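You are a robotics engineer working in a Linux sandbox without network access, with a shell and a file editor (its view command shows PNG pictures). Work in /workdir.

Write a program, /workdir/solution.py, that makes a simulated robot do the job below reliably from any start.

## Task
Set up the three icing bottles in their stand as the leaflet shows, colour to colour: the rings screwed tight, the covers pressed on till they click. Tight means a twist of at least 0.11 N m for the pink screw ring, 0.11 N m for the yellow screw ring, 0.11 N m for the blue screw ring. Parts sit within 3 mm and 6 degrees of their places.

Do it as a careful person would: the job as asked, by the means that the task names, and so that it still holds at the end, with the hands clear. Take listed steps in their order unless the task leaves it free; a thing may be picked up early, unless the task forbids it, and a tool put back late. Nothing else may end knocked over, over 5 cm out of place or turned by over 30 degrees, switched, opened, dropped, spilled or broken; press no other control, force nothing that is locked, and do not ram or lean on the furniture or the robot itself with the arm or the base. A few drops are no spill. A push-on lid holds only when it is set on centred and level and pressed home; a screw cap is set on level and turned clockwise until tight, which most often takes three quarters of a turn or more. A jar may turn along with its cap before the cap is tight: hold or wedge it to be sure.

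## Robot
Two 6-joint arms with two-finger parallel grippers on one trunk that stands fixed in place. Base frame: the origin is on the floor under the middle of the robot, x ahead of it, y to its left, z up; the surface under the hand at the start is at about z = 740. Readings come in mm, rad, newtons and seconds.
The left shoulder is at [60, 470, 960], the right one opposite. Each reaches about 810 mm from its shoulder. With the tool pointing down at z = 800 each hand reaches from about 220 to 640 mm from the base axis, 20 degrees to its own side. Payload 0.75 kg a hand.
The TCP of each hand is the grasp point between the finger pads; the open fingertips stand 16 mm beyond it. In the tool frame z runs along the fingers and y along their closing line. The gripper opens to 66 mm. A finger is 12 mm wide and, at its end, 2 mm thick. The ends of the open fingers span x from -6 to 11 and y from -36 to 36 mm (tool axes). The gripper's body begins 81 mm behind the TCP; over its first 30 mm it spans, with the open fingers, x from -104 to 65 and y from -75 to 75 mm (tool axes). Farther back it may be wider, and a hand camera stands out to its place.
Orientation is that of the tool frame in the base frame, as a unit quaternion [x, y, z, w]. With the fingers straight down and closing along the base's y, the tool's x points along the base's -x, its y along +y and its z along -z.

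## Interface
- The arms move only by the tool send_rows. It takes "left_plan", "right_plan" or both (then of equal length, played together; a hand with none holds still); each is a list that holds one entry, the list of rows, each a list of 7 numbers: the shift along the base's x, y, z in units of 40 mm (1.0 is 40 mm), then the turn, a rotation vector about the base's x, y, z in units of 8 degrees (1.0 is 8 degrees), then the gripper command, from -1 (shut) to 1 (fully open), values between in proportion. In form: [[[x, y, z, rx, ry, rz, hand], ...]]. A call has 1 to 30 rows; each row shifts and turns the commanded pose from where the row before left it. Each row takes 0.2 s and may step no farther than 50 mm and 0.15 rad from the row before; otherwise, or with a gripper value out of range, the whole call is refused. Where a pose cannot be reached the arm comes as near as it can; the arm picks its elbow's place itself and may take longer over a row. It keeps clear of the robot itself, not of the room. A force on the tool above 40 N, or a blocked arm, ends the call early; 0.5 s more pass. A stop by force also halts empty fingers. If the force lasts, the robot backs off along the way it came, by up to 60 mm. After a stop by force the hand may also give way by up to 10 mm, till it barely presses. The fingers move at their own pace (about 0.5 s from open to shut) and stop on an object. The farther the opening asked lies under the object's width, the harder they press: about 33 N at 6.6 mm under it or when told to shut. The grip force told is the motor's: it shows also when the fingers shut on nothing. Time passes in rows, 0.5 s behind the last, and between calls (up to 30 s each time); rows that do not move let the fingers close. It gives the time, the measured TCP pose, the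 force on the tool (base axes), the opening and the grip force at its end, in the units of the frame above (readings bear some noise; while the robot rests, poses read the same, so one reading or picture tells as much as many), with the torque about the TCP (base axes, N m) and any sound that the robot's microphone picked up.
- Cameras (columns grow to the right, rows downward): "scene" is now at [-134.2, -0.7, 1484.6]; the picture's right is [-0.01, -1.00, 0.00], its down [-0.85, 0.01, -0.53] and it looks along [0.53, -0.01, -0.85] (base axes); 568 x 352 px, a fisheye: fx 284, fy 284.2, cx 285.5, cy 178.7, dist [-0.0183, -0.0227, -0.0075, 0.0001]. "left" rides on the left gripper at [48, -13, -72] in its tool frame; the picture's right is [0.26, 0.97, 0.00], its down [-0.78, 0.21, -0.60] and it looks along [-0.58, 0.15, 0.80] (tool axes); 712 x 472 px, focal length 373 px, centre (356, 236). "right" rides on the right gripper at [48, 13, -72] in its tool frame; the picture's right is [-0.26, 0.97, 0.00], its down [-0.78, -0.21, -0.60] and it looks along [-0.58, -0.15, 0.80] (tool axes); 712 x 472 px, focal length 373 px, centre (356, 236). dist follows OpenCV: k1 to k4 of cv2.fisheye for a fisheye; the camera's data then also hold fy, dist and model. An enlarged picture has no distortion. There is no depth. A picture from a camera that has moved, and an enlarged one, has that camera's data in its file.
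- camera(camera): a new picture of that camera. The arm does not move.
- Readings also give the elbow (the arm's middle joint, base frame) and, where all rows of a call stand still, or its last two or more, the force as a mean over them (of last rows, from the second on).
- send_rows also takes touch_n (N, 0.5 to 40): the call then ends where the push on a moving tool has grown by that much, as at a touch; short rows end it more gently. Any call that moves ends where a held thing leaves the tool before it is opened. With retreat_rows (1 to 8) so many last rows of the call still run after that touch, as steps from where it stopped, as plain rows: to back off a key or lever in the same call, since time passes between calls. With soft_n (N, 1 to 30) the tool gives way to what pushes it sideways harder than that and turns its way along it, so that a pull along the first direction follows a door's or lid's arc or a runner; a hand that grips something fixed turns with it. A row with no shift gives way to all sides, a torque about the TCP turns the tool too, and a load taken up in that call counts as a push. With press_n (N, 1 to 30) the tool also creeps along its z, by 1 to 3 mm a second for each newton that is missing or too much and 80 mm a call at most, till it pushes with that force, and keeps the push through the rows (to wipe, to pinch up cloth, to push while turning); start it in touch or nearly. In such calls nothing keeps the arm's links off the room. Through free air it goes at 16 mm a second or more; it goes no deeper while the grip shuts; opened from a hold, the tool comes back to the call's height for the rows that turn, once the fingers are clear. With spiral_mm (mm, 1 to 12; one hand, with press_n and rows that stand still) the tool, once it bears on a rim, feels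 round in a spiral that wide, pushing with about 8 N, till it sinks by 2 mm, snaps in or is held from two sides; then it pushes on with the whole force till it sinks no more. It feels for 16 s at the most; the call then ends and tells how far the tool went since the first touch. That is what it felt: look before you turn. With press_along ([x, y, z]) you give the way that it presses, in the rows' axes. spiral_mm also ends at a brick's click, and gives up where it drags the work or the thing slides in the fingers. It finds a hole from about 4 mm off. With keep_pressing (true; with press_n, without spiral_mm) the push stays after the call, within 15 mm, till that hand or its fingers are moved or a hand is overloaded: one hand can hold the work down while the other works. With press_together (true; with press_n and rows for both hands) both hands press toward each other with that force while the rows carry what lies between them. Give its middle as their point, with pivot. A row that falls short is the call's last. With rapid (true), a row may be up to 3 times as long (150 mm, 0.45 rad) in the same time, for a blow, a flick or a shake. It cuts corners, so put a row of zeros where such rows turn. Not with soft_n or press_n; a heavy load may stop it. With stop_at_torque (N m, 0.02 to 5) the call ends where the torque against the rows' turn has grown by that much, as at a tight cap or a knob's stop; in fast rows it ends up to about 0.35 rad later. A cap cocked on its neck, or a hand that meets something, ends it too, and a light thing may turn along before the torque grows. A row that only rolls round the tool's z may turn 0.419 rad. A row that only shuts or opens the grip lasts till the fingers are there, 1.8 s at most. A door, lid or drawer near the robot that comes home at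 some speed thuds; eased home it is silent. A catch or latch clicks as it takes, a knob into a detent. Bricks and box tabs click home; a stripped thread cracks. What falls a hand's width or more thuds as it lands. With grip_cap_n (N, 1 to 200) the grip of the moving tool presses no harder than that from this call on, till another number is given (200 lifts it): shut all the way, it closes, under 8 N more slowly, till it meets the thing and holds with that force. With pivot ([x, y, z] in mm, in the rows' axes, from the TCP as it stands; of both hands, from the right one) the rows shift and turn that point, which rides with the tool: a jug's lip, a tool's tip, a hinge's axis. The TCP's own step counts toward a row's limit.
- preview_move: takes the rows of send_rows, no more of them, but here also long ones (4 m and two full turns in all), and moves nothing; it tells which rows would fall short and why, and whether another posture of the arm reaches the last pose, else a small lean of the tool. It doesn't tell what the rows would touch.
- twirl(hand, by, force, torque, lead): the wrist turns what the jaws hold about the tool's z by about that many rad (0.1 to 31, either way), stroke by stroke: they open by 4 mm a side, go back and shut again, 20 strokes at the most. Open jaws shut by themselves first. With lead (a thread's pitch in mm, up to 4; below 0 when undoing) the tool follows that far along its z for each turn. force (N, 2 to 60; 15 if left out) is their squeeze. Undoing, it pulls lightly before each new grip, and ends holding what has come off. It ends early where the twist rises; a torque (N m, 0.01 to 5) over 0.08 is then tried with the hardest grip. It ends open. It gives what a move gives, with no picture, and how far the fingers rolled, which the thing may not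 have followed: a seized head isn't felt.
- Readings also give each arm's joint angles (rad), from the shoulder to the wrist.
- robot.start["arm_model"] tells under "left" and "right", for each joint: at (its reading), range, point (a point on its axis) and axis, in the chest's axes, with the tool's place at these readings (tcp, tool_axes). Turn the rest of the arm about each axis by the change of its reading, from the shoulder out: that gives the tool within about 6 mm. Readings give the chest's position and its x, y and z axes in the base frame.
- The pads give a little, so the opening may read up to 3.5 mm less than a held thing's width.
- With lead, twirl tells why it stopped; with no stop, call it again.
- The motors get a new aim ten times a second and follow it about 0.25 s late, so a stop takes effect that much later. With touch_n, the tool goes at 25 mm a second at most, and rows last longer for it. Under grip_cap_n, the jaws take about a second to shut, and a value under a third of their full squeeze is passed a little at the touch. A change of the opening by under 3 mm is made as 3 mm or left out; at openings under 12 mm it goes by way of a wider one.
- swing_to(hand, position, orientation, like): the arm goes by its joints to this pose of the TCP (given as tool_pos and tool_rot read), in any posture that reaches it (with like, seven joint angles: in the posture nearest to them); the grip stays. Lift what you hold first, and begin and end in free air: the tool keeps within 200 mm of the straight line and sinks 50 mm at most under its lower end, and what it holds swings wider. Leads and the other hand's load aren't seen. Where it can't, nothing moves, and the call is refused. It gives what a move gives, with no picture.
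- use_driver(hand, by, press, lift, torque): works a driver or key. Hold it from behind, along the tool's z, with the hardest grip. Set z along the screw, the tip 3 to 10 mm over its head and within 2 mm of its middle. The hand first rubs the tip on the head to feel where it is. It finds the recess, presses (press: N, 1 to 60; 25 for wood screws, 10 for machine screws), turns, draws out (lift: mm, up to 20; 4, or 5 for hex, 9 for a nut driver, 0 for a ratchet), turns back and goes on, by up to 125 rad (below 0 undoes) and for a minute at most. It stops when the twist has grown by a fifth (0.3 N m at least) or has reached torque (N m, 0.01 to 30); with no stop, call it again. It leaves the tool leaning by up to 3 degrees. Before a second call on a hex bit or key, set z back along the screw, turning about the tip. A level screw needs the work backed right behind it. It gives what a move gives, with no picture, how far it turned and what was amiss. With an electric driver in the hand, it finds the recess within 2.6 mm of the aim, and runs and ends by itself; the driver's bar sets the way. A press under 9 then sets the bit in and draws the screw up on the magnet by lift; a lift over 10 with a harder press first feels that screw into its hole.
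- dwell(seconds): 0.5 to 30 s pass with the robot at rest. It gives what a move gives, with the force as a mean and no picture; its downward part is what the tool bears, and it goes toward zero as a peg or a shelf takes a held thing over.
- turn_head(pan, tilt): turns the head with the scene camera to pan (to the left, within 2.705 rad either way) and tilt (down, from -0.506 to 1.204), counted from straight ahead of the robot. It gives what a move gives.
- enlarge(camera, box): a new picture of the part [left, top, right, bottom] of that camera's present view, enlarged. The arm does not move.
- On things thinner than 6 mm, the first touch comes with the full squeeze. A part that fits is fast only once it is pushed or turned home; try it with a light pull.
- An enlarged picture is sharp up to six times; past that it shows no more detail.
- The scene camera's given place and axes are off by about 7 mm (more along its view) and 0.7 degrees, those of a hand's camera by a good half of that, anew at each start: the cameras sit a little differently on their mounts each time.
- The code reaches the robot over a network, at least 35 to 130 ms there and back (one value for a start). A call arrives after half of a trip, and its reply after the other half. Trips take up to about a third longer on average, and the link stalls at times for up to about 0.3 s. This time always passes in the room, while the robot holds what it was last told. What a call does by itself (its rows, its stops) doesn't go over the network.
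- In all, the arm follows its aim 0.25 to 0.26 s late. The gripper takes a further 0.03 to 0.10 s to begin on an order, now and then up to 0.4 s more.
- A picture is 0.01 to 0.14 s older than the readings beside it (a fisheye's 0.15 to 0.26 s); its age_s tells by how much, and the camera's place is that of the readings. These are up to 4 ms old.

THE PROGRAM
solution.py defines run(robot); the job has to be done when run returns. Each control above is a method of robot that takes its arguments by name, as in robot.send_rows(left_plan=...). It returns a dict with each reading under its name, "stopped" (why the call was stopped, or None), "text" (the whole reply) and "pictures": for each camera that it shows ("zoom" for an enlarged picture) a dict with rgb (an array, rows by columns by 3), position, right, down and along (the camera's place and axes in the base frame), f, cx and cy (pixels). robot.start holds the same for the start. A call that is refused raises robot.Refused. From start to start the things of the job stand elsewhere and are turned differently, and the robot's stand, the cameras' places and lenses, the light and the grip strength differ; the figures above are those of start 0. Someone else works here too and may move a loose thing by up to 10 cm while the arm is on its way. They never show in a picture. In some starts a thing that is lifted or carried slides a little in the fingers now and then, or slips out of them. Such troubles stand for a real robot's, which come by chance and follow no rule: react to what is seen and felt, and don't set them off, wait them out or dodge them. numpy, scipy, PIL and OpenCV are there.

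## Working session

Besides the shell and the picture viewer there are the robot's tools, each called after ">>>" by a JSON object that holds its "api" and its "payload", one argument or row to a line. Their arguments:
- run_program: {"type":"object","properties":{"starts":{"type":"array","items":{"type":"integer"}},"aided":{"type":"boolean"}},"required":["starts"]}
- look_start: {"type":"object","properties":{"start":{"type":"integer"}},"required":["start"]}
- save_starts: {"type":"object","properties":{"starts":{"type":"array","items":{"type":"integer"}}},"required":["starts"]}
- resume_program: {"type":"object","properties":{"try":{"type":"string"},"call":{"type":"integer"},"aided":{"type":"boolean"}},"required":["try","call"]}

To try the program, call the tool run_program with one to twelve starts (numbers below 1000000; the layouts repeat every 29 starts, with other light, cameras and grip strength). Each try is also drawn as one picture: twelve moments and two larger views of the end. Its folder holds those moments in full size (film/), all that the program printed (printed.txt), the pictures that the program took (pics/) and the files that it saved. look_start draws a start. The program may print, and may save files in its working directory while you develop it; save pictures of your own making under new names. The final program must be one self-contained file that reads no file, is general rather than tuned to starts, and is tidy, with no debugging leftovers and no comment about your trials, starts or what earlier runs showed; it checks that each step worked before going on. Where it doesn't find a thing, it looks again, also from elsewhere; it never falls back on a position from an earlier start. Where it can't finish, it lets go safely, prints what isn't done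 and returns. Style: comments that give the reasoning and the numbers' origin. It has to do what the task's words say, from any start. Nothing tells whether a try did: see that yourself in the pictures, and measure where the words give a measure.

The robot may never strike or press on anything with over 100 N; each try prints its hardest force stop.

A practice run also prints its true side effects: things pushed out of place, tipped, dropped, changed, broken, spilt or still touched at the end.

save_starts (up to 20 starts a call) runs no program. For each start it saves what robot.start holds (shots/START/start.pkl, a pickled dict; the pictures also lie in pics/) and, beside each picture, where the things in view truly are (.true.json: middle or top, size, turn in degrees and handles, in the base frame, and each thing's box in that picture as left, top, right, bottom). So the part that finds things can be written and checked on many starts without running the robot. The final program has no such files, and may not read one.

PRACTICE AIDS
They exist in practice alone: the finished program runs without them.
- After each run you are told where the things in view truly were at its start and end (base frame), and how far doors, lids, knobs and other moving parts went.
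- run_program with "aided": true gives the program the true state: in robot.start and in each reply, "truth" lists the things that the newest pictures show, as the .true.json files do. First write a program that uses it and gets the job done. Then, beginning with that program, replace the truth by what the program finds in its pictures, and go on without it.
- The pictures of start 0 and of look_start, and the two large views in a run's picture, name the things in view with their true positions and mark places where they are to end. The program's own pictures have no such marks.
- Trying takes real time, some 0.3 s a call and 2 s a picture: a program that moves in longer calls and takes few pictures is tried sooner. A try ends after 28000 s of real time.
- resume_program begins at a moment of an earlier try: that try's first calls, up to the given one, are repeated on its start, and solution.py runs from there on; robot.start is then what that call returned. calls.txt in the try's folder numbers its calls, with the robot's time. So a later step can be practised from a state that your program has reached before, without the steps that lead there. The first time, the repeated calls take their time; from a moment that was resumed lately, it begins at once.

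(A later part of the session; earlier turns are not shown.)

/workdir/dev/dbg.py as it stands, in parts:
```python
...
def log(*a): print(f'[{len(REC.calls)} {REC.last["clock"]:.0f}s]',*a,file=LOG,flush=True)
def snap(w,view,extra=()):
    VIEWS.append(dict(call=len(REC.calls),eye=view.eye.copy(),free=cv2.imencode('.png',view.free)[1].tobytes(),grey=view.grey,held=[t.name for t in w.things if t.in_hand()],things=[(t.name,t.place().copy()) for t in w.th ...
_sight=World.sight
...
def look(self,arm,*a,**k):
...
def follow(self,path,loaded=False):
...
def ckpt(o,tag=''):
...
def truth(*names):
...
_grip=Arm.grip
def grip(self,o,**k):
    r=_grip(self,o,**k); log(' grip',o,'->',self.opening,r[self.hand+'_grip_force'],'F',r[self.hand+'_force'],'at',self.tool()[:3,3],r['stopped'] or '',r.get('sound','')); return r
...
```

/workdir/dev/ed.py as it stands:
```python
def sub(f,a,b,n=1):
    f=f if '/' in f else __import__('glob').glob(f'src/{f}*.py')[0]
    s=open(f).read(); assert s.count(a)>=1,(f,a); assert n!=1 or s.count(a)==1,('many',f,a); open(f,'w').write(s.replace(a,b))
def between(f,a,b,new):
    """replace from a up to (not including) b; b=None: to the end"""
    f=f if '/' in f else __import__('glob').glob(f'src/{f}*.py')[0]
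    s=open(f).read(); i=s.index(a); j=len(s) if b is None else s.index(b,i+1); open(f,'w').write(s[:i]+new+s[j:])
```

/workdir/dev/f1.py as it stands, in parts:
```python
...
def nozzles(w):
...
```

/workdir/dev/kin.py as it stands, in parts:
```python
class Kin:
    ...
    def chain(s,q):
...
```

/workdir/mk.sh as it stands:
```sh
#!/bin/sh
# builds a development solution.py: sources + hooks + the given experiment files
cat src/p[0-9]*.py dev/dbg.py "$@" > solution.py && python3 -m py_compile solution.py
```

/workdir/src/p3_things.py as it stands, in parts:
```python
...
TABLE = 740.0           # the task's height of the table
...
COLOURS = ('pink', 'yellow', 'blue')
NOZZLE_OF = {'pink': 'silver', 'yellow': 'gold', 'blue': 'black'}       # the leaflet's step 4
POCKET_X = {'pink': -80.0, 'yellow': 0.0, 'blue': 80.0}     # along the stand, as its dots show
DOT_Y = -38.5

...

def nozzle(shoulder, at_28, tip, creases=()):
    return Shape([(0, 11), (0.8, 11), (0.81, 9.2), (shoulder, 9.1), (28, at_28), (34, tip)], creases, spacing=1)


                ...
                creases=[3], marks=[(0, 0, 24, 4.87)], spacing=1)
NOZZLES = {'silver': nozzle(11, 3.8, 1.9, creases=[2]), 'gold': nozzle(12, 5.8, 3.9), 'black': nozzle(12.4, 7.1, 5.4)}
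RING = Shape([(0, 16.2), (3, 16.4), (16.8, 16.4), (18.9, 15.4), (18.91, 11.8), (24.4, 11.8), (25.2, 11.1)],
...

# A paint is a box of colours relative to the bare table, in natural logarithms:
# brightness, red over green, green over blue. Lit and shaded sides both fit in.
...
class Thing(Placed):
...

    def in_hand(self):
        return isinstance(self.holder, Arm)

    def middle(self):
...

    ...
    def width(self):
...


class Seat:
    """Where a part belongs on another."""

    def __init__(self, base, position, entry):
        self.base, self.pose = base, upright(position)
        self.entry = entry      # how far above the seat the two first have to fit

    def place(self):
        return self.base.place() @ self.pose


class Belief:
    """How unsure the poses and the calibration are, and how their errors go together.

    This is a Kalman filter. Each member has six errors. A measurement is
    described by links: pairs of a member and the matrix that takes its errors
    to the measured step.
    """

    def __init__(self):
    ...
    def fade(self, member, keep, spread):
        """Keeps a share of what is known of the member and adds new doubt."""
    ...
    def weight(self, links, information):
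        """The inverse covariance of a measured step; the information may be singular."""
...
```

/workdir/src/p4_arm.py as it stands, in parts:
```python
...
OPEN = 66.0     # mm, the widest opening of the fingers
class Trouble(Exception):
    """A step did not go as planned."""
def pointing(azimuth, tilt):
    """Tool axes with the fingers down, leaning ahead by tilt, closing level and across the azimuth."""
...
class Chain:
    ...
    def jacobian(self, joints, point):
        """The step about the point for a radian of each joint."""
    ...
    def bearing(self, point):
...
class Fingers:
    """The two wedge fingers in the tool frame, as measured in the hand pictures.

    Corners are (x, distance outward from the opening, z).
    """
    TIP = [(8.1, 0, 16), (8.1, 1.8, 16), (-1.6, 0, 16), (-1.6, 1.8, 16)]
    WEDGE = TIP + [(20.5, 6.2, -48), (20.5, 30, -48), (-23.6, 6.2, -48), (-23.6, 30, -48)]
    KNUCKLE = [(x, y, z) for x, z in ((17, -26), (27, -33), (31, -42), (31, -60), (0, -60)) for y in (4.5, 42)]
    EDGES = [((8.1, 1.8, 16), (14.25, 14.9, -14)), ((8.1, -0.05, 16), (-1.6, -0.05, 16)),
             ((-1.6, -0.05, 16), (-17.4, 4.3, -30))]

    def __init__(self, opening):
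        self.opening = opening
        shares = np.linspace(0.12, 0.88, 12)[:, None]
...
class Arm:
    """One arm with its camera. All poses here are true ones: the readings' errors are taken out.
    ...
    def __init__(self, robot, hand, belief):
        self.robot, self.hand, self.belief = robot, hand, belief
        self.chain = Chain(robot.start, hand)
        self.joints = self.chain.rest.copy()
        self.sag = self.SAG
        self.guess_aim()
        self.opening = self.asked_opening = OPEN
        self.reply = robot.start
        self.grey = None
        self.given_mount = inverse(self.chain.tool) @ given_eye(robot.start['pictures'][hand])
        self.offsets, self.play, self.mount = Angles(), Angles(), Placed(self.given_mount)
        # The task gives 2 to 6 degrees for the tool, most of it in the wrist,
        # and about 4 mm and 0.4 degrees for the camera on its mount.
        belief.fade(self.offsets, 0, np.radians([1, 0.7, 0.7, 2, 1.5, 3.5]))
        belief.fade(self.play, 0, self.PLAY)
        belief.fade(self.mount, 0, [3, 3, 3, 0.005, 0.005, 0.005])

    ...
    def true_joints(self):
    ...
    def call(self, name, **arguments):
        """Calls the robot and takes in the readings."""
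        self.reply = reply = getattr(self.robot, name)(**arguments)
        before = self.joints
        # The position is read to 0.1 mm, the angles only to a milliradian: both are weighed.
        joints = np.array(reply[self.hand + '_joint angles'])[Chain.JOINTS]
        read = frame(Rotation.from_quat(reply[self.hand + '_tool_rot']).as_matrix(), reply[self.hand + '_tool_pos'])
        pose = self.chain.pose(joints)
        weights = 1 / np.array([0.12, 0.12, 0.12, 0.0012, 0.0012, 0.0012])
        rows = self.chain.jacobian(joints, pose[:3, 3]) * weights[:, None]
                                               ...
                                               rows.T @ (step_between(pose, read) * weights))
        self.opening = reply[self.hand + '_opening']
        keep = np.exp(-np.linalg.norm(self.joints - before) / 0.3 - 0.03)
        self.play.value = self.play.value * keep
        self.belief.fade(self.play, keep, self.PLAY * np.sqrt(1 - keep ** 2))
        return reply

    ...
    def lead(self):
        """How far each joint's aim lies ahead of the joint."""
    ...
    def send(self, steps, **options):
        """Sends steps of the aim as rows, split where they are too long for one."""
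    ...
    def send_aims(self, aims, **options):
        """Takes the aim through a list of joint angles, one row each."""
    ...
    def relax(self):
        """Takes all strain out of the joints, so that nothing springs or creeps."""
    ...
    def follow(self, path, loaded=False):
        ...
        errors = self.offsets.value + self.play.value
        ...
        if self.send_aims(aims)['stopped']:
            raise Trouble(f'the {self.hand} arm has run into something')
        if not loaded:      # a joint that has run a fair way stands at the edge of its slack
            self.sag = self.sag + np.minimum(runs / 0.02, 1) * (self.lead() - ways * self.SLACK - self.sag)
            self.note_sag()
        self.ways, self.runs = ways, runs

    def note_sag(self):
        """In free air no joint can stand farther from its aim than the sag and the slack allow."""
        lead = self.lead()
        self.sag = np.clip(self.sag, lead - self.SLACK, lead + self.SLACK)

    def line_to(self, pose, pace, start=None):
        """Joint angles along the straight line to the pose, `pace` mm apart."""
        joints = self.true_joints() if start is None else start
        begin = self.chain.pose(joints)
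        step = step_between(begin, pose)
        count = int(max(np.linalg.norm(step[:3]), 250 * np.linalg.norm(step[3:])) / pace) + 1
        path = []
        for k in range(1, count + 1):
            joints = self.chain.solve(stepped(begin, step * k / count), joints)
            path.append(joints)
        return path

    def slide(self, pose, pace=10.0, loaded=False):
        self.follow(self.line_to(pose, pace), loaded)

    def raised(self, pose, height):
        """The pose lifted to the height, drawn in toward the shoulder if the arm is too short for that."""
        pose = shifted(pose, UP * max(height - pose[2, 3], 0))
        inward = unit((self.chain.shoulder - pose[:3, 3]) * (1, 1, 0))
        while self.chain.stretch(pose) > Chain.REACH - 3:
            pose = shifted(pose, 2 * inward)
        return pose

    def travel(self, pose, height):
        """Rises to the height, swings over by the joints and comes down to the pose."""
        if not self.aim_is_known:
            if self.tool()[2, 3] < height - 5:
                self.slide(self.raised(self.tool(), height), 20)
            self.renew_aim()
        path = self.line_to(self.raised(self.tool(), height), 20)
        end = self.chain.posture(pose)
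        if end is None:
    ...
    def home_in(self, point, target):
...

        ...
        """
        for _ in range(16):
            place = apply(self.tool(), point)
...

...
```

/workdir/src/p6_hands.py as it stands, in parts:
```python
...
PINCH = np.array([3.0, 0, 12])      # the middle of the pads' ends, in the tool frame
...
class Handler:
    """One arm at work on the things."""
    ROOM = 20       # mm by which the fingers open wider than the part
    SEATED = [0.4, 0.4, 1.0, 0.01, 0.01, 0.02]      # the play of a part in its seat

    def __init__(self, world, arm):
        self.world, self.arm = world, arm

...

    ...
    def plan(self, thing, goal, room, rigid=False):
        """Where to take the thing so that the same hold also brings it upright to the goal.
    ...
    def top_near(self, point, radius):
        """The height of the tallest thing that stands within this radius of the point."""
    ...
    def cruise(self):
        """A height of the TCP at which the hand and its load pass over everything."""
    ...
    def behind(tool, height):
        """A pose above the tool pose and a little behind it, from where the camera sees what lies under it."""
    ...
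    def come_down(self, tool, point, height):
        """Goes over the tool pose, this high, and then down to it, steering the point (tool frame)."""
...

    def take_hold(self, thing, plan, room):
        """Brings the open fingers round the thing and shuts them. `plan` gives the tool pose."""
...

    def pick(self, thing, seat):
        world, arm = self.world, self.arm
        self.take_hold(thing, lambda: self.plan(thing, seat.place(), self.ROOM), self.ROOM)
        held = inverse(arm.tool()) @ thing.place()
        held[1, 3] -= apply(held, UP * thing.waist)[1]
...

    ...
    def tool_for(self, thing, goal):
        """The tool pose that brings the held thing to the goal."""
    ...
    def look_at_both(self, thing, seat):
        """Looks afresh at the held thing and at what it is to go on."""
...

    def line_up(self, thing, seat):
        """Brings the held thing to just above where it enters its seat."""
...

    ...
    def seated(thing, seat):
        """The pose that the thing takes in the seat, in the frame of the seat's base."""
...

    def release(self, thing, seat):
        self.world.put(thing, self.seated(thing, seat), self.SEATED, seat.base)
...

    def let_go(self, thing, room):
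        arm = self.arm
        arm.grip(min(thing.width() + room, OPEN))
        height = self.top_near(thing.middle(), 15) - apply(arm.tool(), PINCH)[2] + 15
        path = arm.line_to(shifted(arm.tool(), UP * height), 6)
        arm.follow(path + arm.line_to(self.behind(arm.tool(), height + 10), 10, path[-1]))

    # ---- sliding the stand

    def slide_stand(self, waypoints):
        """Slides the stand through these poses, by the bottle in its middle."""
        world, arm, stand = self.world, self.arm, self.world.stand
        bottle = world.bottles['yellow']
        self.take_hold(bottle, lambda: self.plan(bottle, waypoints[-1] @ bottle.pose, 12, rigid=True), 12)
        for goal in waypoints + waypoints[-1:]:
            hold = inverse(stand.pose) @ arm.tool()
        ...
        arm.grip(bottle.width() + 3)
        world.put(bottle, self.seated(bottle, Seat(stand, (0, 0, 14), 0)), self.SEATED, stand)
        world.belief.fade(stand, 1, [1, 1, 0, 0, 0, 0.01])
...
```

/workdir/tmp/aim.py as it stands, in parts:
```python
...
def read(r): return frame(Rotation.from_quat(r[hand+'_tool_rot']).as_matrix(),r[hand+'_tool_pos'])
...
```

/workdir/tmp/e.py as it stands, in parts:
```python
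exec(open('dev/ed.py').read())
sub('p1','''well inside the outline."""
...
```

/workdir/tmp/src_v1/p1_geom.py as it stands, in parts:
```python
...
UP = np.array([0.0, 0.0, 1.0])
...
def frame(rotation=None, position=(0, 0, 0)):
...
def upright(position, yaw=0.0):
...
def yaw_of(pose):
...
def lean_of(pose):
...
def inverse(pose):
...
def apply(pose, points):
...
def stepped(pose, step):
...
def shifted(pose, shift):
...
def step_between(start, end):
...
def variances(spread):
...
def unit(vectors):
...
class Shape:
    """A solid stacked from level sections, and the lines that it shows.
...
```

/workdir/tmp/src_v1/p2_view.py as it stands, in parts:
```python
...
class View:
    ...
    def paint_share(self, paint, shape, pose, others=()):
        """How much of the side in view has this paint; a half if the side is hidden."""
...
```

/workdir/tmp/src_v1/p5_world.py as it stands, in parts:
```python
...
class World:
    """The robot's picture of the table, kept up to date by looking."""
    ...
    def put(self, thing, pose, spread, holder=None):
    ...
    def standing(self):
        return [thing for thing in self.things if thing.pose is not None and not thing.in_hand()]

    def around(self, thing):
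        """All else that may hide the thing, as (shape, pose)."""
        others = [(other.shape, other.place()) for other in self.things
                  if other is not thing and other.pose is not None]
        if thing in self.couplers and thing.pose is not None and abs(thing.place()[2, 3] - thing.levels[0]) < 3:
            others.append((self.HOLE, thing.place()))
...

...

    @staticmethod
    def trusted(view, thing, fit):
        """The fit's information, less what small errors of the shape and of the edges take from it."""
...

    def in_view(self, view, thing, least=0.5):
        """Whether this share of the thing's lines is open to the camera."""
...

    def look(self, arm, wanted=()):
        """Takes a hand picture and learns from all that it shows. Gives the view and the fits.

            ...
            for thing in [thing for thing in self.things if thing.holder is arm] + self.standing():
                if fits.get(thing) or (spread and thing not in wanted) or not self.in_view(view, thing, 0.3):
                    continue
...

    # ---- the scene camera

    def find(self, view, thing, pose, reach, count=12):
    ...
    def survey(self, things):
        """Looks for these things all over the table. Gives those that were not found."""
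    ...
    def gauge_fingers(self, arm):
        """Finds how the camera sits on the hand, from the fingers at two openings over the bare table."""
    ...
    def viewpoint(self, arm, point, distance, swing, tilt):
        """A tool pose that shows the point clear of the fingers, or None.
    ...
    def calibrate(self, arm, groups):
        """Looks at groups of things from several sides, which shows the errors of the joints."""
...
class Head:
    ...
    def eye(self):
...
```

View /workdir/tmp/m.png

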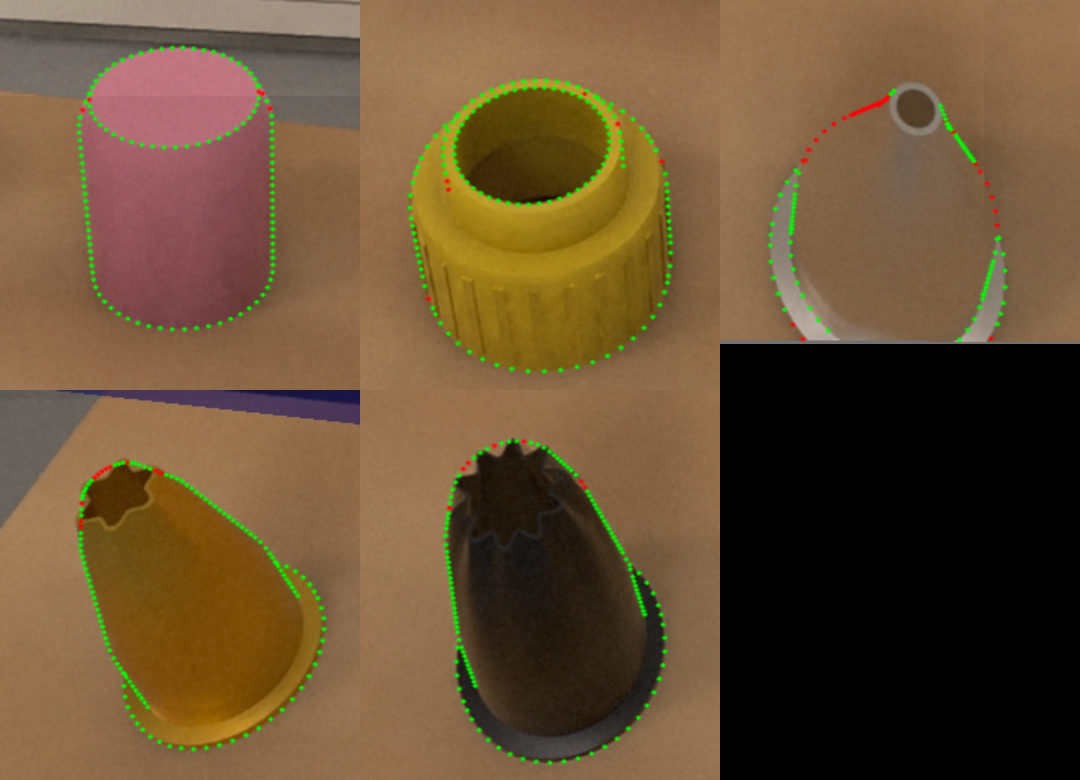

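```bash
cd /workdir && python3 - <<'E'
exec(open('dev/ed.py').read())
between('p3','def nozzle(','STAND =','''def nozzle(at_28, tip, creases=()):
    return Shape([(0, 11.2), (1.3, 11.2), (1.31, 9.4), (11.8, 9.27), (28, at_28), (34, tip)], creases, spacing=1)


''')
between('p3',"NOZZLES = {","# A paint",'''NOZZLES = {'silver': nozzle(3.75, 2.1, creases=[2]), 'gold': nozzle(5.9, 3.7), 'black': nozzle(7.2, 5.5)}
RING = Shape([(0, 16.45), (3, 16.8), (16.45, 16.8), (19, 15.9), (19.01, 12.2), (24, 12.2), (25.55, 11.2)],
             marks=[(0, 0, 25.55, 9.95)])
COVER = Shape([(0, 14.85), (30.6, 14.9), (35.05, 13.03)], creases=[2])

''')
between('p3','class Seat:','class Belief','''class Seat:
    """Where a part belongs on another.

    `entry` is how far above the seat the two first have to fit. Below the
    height `bite` the part is caught by its guide and will not fall off.
    """

    def __init__(self, base, position, entry=0.0, bite=0.0):
        self.base, self.pose, self.entry, self.bite = base, upright(position), entry, bite

    def place(self):
        return self.base.place() @ self.pose


''')
sub('p3','''    def in_hand(self):''','''    def is_located(self):
        return self.pose is not None and (not isinstance(self.holder, Thing) or self.holder.is_located())

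    def in_hand(self):''')

# ---- arm
sub('p4','''        self.reply = robot.start
''','''        self.reply, self.sounds = robot.start, ''
''')
sub('p4','''        self.opening = reply[self.hand + '_opening']
''','''        self.opening = reply[self.hand + '_opening']
        self.sounds += reply.get('heard') or ''
''')
sub('p4','''            raise Trouble(f'the {self.hand} arm has run into something')
        if not loaded:''','''            raise Trouble(f'the {self.hand} arm was stopped on its way')
        if not loaded:''')
between('p4','        for _ in range(16):','    def grip','''        sag = self.sag
        for _ in range(16):
            place = apply(self.tool(), point)
            miss = target - place
            if miss[2] > -1:
                break
            across = self.chain.jacobian(self.true_joints(), place)[:3, 0]
            swing = miss @ across / (across @ across)
            step = 0.6 * (miss - swing * across) * (1, 1, 0) + UP * max(miss[2], min(miss[2] / 4, -2.5))
            slack = self.lead()[0] - self.sag[0]
            if swing * slack > 0:
                step += 0.8 * swing * across
            elif abs(swing) * np.linalg.norm(across) > 0.45:
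                step += (0.8 * (np.sign(swing) * self.SLACK[0] - slack) + 0.5 * swing) * across
            if self.send([np.r_[step / 3, 0, 0, 0]] * 3)['stopped'] or (self.lead() - sag - self.SLACK)[1] > 0.025:
                raise Trouble(f'the {self.hand} hand has come down on something')
            self.note_sag()

    def push(self, step, count, **options):
        """Takes a straight step in so many rows, and tells whether a stop has ended it."""
        start = self.aim
        if not self.send([step / count] * count, **options)['stopped']:
            return False
        # Such a stop leaves the aim on the step's line.
        self.aim = stepped(start, step * (step_between(start, self.aim) @ step) / (step @ step))
        return True

    def feel_down(self, depth, force):
        return self.push(np.r_[-UP * depth, 0, 0, 0], min(int(depth) + 1, 30), touch_n=force)

    def roll(self):
        """How far the last joint is turned, clockwise as seen from behind the hand."""
        return self.joints[5] * np.sign(self.chain.axes[5] @ self.chain.tool[:3, 2])

    def roll_by(self, angle, **options):
        """Turns the last joint alone. About any axis but the aim's own, the hand would wander off."""
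        return self.push(np.r_[0, 0, 0, self.aim[:3, 2] * angle], int(abs(angle) / 0.1401) + 1, **options)

    def twist(self):
        """The clockwise twist that the hand applies, with the friction of the last joint in it."""
        return -np.dot(self.reply[self.hand + '_moment'], self.aim[:3, 2])

    def lean_on(self, depth):
        """Presses down harder, as for this many mm. Each joint is aimed ahead by its share of the load,
        since a straight step would make the soft arm skid sideways."""
        shares = -self.chain.jacobian(self.joints, self.chain.pose(self.joints)[:3, 3])[2]
        step = shares * depth / (shares @ shares)
        return self.send_aims(self.joints + self.lead() + np.outer((0.5, 1), step))

''')

# ---- world
sub('p5','if thing.pose is not None and not thing.in_hand()]','if thing.is_located() and not thing.in_hand()]')
sub('p5','if other is not thing and other.pose is not None]','if other is not thing and other.is_located()]')
sub('p5','thing.pose is not None and abs(thing.place()','thing.is_located() and abs(thing.place()')
sub('p5','def look(self, arm, wanted=()):','def look(self, arm, wanted=(), unjudged=None):')
sub('p5','''                if fits.get(thing) or (spread and thing not in wanted) or not self.in_view(view, thing, 0.3):''','''                if fits.get(thing) or thing is unjudged or (spread and thing not in wanted) \\
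                        or not self.in_view(view, thing, 0.3):''')
sub('p5','''    # ---- the scene camera
''','''    def inspect(self, arm, thing, rise):
        """The pose of a part that should sit in its seat but may stick up to `rise` mm higher, or None."""
        view = self.look(arm, [self.stand], unjudged=thing)[0]
        others, home = self.around(thing), thing.place()
        fits = [view.fit(thing.shape, shifted(home, UP * height), variances([1, 1, 2, 0.05, 0.05, 0.03]), others, 5)
                for height in np.arange(0, rise + 3, 2.5)]
        fit = max(fits, key=lambda fit: fit.support)
        return fit if fit.support > 0.6 and fit.length > 25 \\
            and view.paint_share(thing.paint, thing.shape, fit.pose, others) > 0.4 else None

    # ---- the scene camera
''')

# ---- hands
between('p6','    def take_hold(','    def pick(','''    def reach_round(self, thing, plan, room):
        """Brings the open fingers round the thing. `plan` gives the tool pose."""
        world, arm = self.world, self.arm
        arm.asked_opening = min(thing.width() + room, OPEN)
        tool = plan()
        hover = self.top_near(thing.middle(), 15) - apply(tool, PINCH)[2] + 20
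        arm.travel(self.behind(tool, hover + 15), self.cruise())
        world.belief.fade(thing, 1, [1, 1, 0, 0, 0, 0.02] if thing.holder else [2, 2, 0, 0, 0, 0.05])
        if not world.look(arm, [world.stand, thing])[1].get(thing):
            raise Trouble(f'the {thing.name} is not where it was')
        self.come_down(plan(), PINCH, hover)
        world.belief.fade(thing, 1, [0.5, 0.5, 0, 0, 0, 0.01])
        if not world.look(arm, [thing])[1].get(thing):
            raise Trouble(f'the {thing.name} is not between the fingers')

    def grips(self, thing):
        """Whether the opening fits the thing. The pads give, so it reads about a millimetre less."""
        return abs(self.arm.opening + 1 - thing.width()) < 4

    def shut_on(self, thing):
        self.arm.grip(0)
        if not self.grips(thing):
            raise Trouble(f'the fingers have missed the {thing.name}')

''')
sub('p6','''        self.take_hold(thing, lambda: self.plan(thing, seat.place(), self.ROOM), self.ROOM)
''','''        self.reach_round(thing, lambda: self.plan(thing, seat.place(), self.ROOM), self.ROOM)
        self.shut_on(thing)
''')
sub('p6','''        self.take_hold(bottle, lambda: self.plan(bottle, waypoints[-1] @ bottle.pose, 12, rigid=True), 12)
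''','''        self.reach_round(bottle, lambda: self.plan(bottle, waypoints[-1] @ bottle.pose, 12, rigid=True), 12)
        self.shut_on(bottle)
''')
sub('p6','Seat(stand, (0, 0, 14), 0)','Seat(stand, (0, 0, POCKET_Z))')
sub('p3','DOT_Y = -38.5','POCKET_Z, DOT_Y = 14.0, -38.5')
between('p6','    def line_up(','    @staticmethod\n    def seated','''    def bring_over(self, thing, seat):
        clear = self.top_near(seat.place()[:3, 3], 5) - seat.place()[2, 3]
        self.arm.travel(shifted(self.tool_for(thing, seat.place()), UP * (clear + 32)), self.cruise())
        if not self.look_at_both(thing, seat):
            raise Trouble(f'the {seat.base.name} is not where it was')
        return clear

    def line_up(self, thing, seat, height, nudge):
        """Brings the held thing from this height to just above where it enters its seat.

        The nudge shifts it along the camera's view, the way in which a picture tells the least.
        """
        for _ in range(3):
            aside = nudge * unit(self.arm.eye()[:3, 2] * (1, 1, 0))
            tool = self.tool_for(thing, shifted(seat.place(), aside))
            self.come_down(shifted(tool, UP * (seat.entry + 3)), thing.pose[:3, 3], height)
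            self.look_at_both(thing, seat)
            if np.linalg.norm((self.miss(thing, seat) - aside)[:2]) < 0.8:
                break
            height = 0

    @staticmethod
    def miss(thing, seat):
        return thing.place()[:3, 3] - seat.place()[:3, 3]

    def set_in(self, thing, seat):
        """Sets the held thing in its seat and lets go."""
        arm = self.arm
        height = self.bring_over(thing, seat) + 15 - seat.entry
        for nudge in (0, 0, 1.3, -1.3, 2.6, -2.6):
            self.line_up(thing, seat, height, nudge)
            for _ in range(3):      # the aim runs ahead of the hand, so one try may end short of any touch
                if arm.feel_down(self.miss(thing, seat)[2] + 8, 5):
                    break
            if self.miss(thing, seat)[2] < seat.bite:
                break
            height = 0
        else:
            raise Trouble(f'the {thing.name} does not go into its place')
        # A part that is held stiffly binds in its guide; eased a little, it slides home by its own weight.
        arm.grip(thing.width() + 3)
        self.world.put(thing, self.seated(thing, seat), self.SEATED, seat.base)
        self.let_go(thing, 14)

''')
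between('p6','    def release(','    def let_go','''    def check(self, thing, seat):
        """Makes sure that a part sits as the task asks: within 3 mm and 6 degrees."""
        world, arm = self.world, self.arm
        for swing in (None, 0.5, -0.5):
            if swing is not None:
                pose = world.viewpoint(arm, thing.middle(), 150, swing, 0.1)
                if pose is None:
                    continue
                arm.travel(pose, self.cruise())
            fit = world.inspect(arm, thing, seat.entry)
            if fit is not None:
                found = inverse(seat.base.place()) @ fit.pose
                if np.linalg.norm(found[:3, 3] - seat.pose[:3, 3]) < 2.8 and lean_of(found) < np.radians(6):
                    return
        if fit is None:
            thing.pose = thing.holder = None
        else:
            world.put(thing, found, [1, 1, 2, 0.04, 0.04, 0.04], seat.base)
        raise Trouble(f'the {thing.name} does not sit in its place')

''')
sub('p6','''    # ---- sliding the stand
''','''    # ---- screwing and pressing

    def over(self, thing, height, point):
        """The upright tool pose whose point (tool frame) lies at this height on the thing's axis."""
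        axes = pointing(self.arm.chain.bearing(thing.middle()), 0)
        return frame(axes, apply(thing.place(), UP * height) - axes @ point)

    def screw(self, ring, seat):
        """Turns the ring down to the seat, stroke by stroke, and gives the twist at its end.

        The square pocket holds the bottle. The hand stays at one height, at which it has the
        ring's wall all the way and its fingertips keep clear of the bottle's shoulder.
        """
        arm = self.arm
        height = seat.pose[2, 3] + 23 - ring.pose[2, 3]
        self.reach_round(ring, lambda: self.over(ring, height, np.zeros(3)), 10)
        arm.relax()
        azimuth, turned, twist = arm.roll(), 0.0, 0.0
        while twist < self.TIGHT and turned < 2 * np.pi * (THREAD_TURNS + 1):
            arm.roll_by(-self.STROKE / 2 - arm.roll())
            self.shut_on(ring)
            if arm.roll_by(self.STROKE, stop_at_torque=0.12) or arm.twist() > 0.16:
                twist = self.tighten()
            turned += arm.roll() + self.STROKE / 2
            arm.relax()
            arm.grip(ring.width() + 10)
        arm.roll_by(azimuth - arm.roll())
        self.world.put(ring, self.seated(ring, seat), self.SEATED, seat.base)
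        self.let_go(ring, 10)
        return twist

    def tighten(self):
        """Turns on in small steps while the ring resists. Gives the twist that two readings in a row have shown."""
        arm, twists = self.arm, [0.0]
        for _ in range(10):
            arm.roll_by(0.05)
            twists.append(arm.twist())
            if min(twists[-2:]) > self.TIGHT + 0.08 or (len(twists) > 4 and max(twists[-3:]) < 0.13):
                break
        return np.max(np.minimum(twists[1:], twists[:-1]))

    def press(self, cover):
        """Presses the cover home with the fingertips. Tells whether it has clicked."""
        world, arm = self.world, self.arm
        arm.asked_opening = 12      # both fingertips then stand on its flat top
        arm.travel(self.behind(self.over(cover, cover.shape.height, TIPS), 35), self.cruise())
        if not world.look(arm, [world.stand, cover])[1].get(cover):
            raise Trouble(f'the {cover.name} is not where it was')
        self.come_down(self.over(cover, cover.shape.height + 2, TIPS), TIPS, 0)
        arm.push(np.r_[-UP * 3, 0, 0, 0], 2)
        for _ in range(16):
            reply = arm.lean_on(3)
            if 'snap' in arm.sounds or reply['stopped'] or reply[arm.hand + '_force'][2] > 33:
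                break
        arm.relax()
        self.withdraw(cover)
        return 'snap' in arm.sounds

    # ---- sliding the stand
''')
between('p6','    def let_go(','    # ---- screwing','''    def let_go(self, thing, room):
        self.arm.grip(min(thing.width() + room, OPEN))
        self.withdraw(thing)

    def withdraw(self, thing):
        arm = self.arm
        height = self.top_near(thing.middle(), 15) - apply(arm.tool(), PINCH)[2] + 15
        path = arm.line_to(shifted(arm.tool(), UP * height), 6)
        arm.follow(path + arm.line_to(self.behind(arm.tool(), 25 + height / 2), 10, path[-1]))

''')
sub('p6',"arm.follow(path + arm.line_to(self.behind(arm.tool(), 25 + height / 2), 10, path[-1]))","arm.follow(path + arm.line_to(self.behind(arm.tool(), height + 10), 10, path[-1]))")
sub('p6','''in the tool frame


def hand_points''','''in the tool frame
TIPS = np.array([3.2, 0, 16])       # midway between the fingertips


def hand_points''')
sub('p6','''# the play of a part in its seat
''','''# the play of a part in its seat
    STROKE = 4.2    # rad: 30 rows, and well within the range of the last joint
    TIGHT = 0.2     # N m as read: the task's 0.11, up to 0.05 of joint friction, and a margin
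''')
sub('p3','POCKET_Z, DOT_Y = 14.0, -38.5','POCKET_Z, DOT_Y = 14.0, -38.5\nTHREAD_TURNS, PITCH = 3, 3.0')
E
cat > src/p7_job.py <<'E'


# ---------------------------------------------------------------- the job

class Job:
    """The leaflet's steps in their order, each for all three bottles.

    No arm reaches both its board and all of the stand where that stands. So the
    stand is slid to the left arm, then to the right one, and at last back again.
    """
    TRIES = 5
    BY_LEFT, BY_RIGHT = (370, 100), (315, -45)      # all pockets in easy reach, and clear of the boards

    def __init__(self, robot):
        self.world = world = World(robot)
        self.left, self.right = Handler(world, world.left), Handler(world, world.right)
        self.home = None
        self.steps = steps = []
        pockets = {c: Seat(world.stand, (POCKET_X[c], 0, POCKET_Z), 26, 28) for c in COLOURS}
        for c in ('yellow', 'blue', 'pink'):
            steps.append((f'{c} bottle in its pocket', self.left, self.mount, world.bottles[c], pockets[c]))
            if c == 'yellow':
                steps.append(('stand slid to the left arm', self.left, self.slide_to, self.BY_LEFT))
        for c, coupler in zip(COLOURS, world.couplers):
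            steps.append((f'coupler on the {c} bottle', self.left, self.mount, coupler,
                          Seat(world.bottles[c], (0, 0, 72), 10, 8.5)))
        steps.append(('stand slid to the right arm', self.left, self.slide_to, self.BY_RIGHT))
        for c in COLOURS:
            steps.append((f'{NOZZLE_OF[c]} nozzle on the {c} bottle', self.right, self.mount, world.nozzles[c],
                          Seat(world.bottles[c], (0, 0, 85), 11, 10)))
        for c in COLOURS:
            steps.append((f'{c} ring screwed tight', self.right, self.screw_on, world.rings[c], world.bottles[c]))
        for c in COLOURS:
            steps.append((f'{c} cover clicked on', self.right, self.click_on, world.covers[c], world.rings[c]))
        steps.append(('stand slid back to its place', self.left, self.slide_home))

    # ---- the steps; each can be taken up again after a mishap

    def mount(self, hand, thing, seat):
        if not thing.in_hand():
            self.locate(hand, thing)
            hand.pick(thing, seat)
        hand.set_in(thing, seat)
        hand.check(thing, seat)

    def screw_on(self, hand, ring, bottle):
        tight = Seat(bottle, (0, 0, 71), THREAD_TURNS * PITCH + 6)
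        loose = Seat(bottle, (0, 0, 71 + THREAD_TURNS * PITCH), 8, 12)
        if ring.holder is not bottle or ring.pose[2, 3] > loose.pose[2, 3] + 2:
            self.mount(hand, ring, loose)
        twist = hand.screw(ring, tight)
        hand.check(ring, tight)
        if twist < hand.TIGHT:
            raise Trouble(f'the {ring.name} does not get tight')

    def click_on(self, hand, cover, ring):
        seat = Seat(ring, (0, 0, 20), 5.5, 3)       # it rests a millimetre above where it clicks
        if cover.holder is not ring or cover.pose[2, 3] > seat.pose[2, 3] + 2:
            hand.arm.sounds = ''
            self.mount(hand, cover, seat)
        if not hand.press(cover):
            hand.check(cover, seat)
            raise Trouble(f'the {cover.name} does not click')

    def slide_to(self, hand, spot):
        stand = self.world.stand
        if self.home is None:
            self.home = stand.pose
        across = np.copysign(np.pi / 2, yaw_of(stand.pose))
        hand.slide_stand([upright((*spot, TABLE), across)])

    def slide_home(self, hand):
        stand = self.world.stand
        hand.slide_stand([upright((*self.BY_LEFT, TABLE), yaw_of(stand.pose)), shifted(self.home, (-15, 0, 0))])

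    # ---- keeping track

    def prepare(self):
        world = self.world
        for arm in (world.left, world.right):
            side = np.sign(arm.chain.shoulder[1])
            arm.travel(frame(pointing(-side * np.pi / 2, 0), (330, side * 230, 960)), 960)
            world.gauge_fingers(arm)
            self.park(arm)
        world.survey(world.things)
        for arm, groups in (
                (world.left, [(world.bottles.values(), [(260, 0, 10), (230, 45, 0), (230, -45, 5)]),
                              (world.couplers, [(220, 0, 0)]),
                              ([world.stand], [(280, 0, 10), (250, 55, 10), (220, -30, 15)])]),
                (world.right, [(world.rings.values(), [(280, 0, 10), (240, 50, 0), (240, -50, 10), (220, 0, 25)]),
                               ([world.stand], [(330, 0, 25)]),
                               (world.nozzles.values(), [(220, -20, 0)])])):
            world.calibrate(arm, groups)
            self.park(arm)

    @staticmethod
    def park(arm):
        """Takes the arm out of the way of the other one and of the scene camera."""
        pose = frame(pointing(0, 0), (320, np.sign(arm.chain.shoulder[1]) * 500, 980))
        if np.linalg.norm(arm.tool()[:3, 3] - pose[:3, 3]) > 40:
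            arm.travel(pose, 980)

    def locate(self, hand, thing):
        if not thing.is_located():
            raise Trouble(f'the {thing.name} is not to be found')

    def recover(self, hand):
        """Gets the hand clear after a mishap and looks over the table afresh."""
        world, arm = self.world, hand.arm
        arm.relax()
        held = [thing for thing in world.things if thing.holder is arm]
        for thing in held:
            if not hand.grips(thing):
                thing.pose = thing.holder = None
        if not any(thing.in_hand() for thing in held):
            arm.grip(min(max(arm.opening + 10, arm.asked_opening), OPEN) if arm.asked_opening < 1 else arm.asked_opening)
        self.park(arm)
        world.survey([thing for thing in world.things if thing.holder is None])

    def work(self):
        self.prepare()
        while self.steps:
            self.next_step()

    def next_step(self):
        _, hand, action, *arguments = self.steps[0]
        self.park((self.right if hand is self.left else self.left).arm)
        for left in reversed(range(self.TRIES)):
            try:
                action(hand, *arguments)
                break
            except Trouble:
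                if not left:
                    raise
                self.recover(hand)
        del self.steps[0]
        if not self.steps:
            self.park(hand.arm)
E
cat > dev/j1.py <<'E'
_recover=Job.recover
def recover(self,hand):
    log('TROUBLE',repr(sys.exc_info()[1]),hand.arm.reply['stopped'],hand.arm.sounds); print('T:',len(REC.calls),sys.exc_info()[1]); truth(''); _recover(self,hand); log('missing',[t.name for t in self.world.things if not t.is_located()])
Job.recover=recover
_next=Job.next_step
def next_step(self):
    log('STEP',self.steps[0][0]); ckpt(self,self.steps[0][0]); _next(self)
Job.next_step=next_step
_inspect=World.inspect
def inspect(self,arm,thing,rise):
    f=_inspect(self,arm,thing,rise); p=None if f is None else inverse(thing.place())@f.pose
    log('INSPECT',thing.name,None if f is None else f'sup {f.support:.2f} len {f.length:.0f} off {p[:3,3]} lean {np.degrees(lean_of(p)):.1f}'); truth(*tname(thing)); return f
World.inspect=inspect
def tname(t):
    a=t.name.split()
    return [{'bottle':a[0]+' icing','ring':a[0]+' screw','cover':a[0]+' nozzle cover','nozzle':t.name}.get(a[-1],a[-1])]
_lu=Handler.line_up
def line_up(self,thing,seat,*a):
    _lu(self,thing,seat,*a); log('LINED',thing.name,a,'miss',self.miss(thing,seat),'at',thing.place()[:3,3],'seat',seat.place()[:3,3],'tilt %.0f'%np.degrees(np.pi-lean_of(self.arm.tool())),'lean %.1f'%np.degrees(lean_of(thing.place()))); truth(*tname(thing),*tname(seat.base))
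Handler.line_up=line_up
_rb=Arm.roll_by
def roll_by(self,a,**k):
    q=self.roll(); r=_rb(self,a,**k); log(' roll %.2f got %.2f'%(a,self.roll()-q),r,'twist %.2f'%self.twist(),'at',self.tool()[:3,3].round(1),'lean %.1f'%np.degrees(np.pi-lean_of(self.tool())),self.reply.get('heard','')); return r
Arm.roll_by=roll_by
_lo=Arm.lean_on
def lean_on(self,d):
    r=_lo(self,d); log(' lean',self.tool()[:3,3].round(1),r[self.hand+'_force'],r.get('heard',''),r['stopped'] or ''); return r
Arm.lean_on=lean_on
_ss=Handler.slide_stand
def slide_stand(self,w):
    _ss(self,w); self.world.look(self.arm,[self.world.stand]); log('SLID',self.world.stand.pose[:3,3],np.degrees(yaw_of(self.world.stand.pose)),'goal',w[-1][:3,3]); truth('stand','icing')
Handler.slide_stand=slide_stand
import sys
def main(robot):
    job=Job(robot); job.work(); print('done',len(REC.calls))
E
sed -i 's/for t in w.things if t.pose is not None\]/for t in w.things if t.is_located()]/' dev/dbg.py
./mk.sh dev/j1.py && grep -n "def calibrate" -A12 src/p5_world.py | head -5
```

```text
207:    def calibrate(self, arm, groups):
208-        """Looks at groups of things from several sides, which shows the errors of the joints."""
209-        for group, views in groups:
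210-            middle = np.mean([thing.middle() for thing in group], axis=0)
211-            for distance, swing, tilt in views:
```

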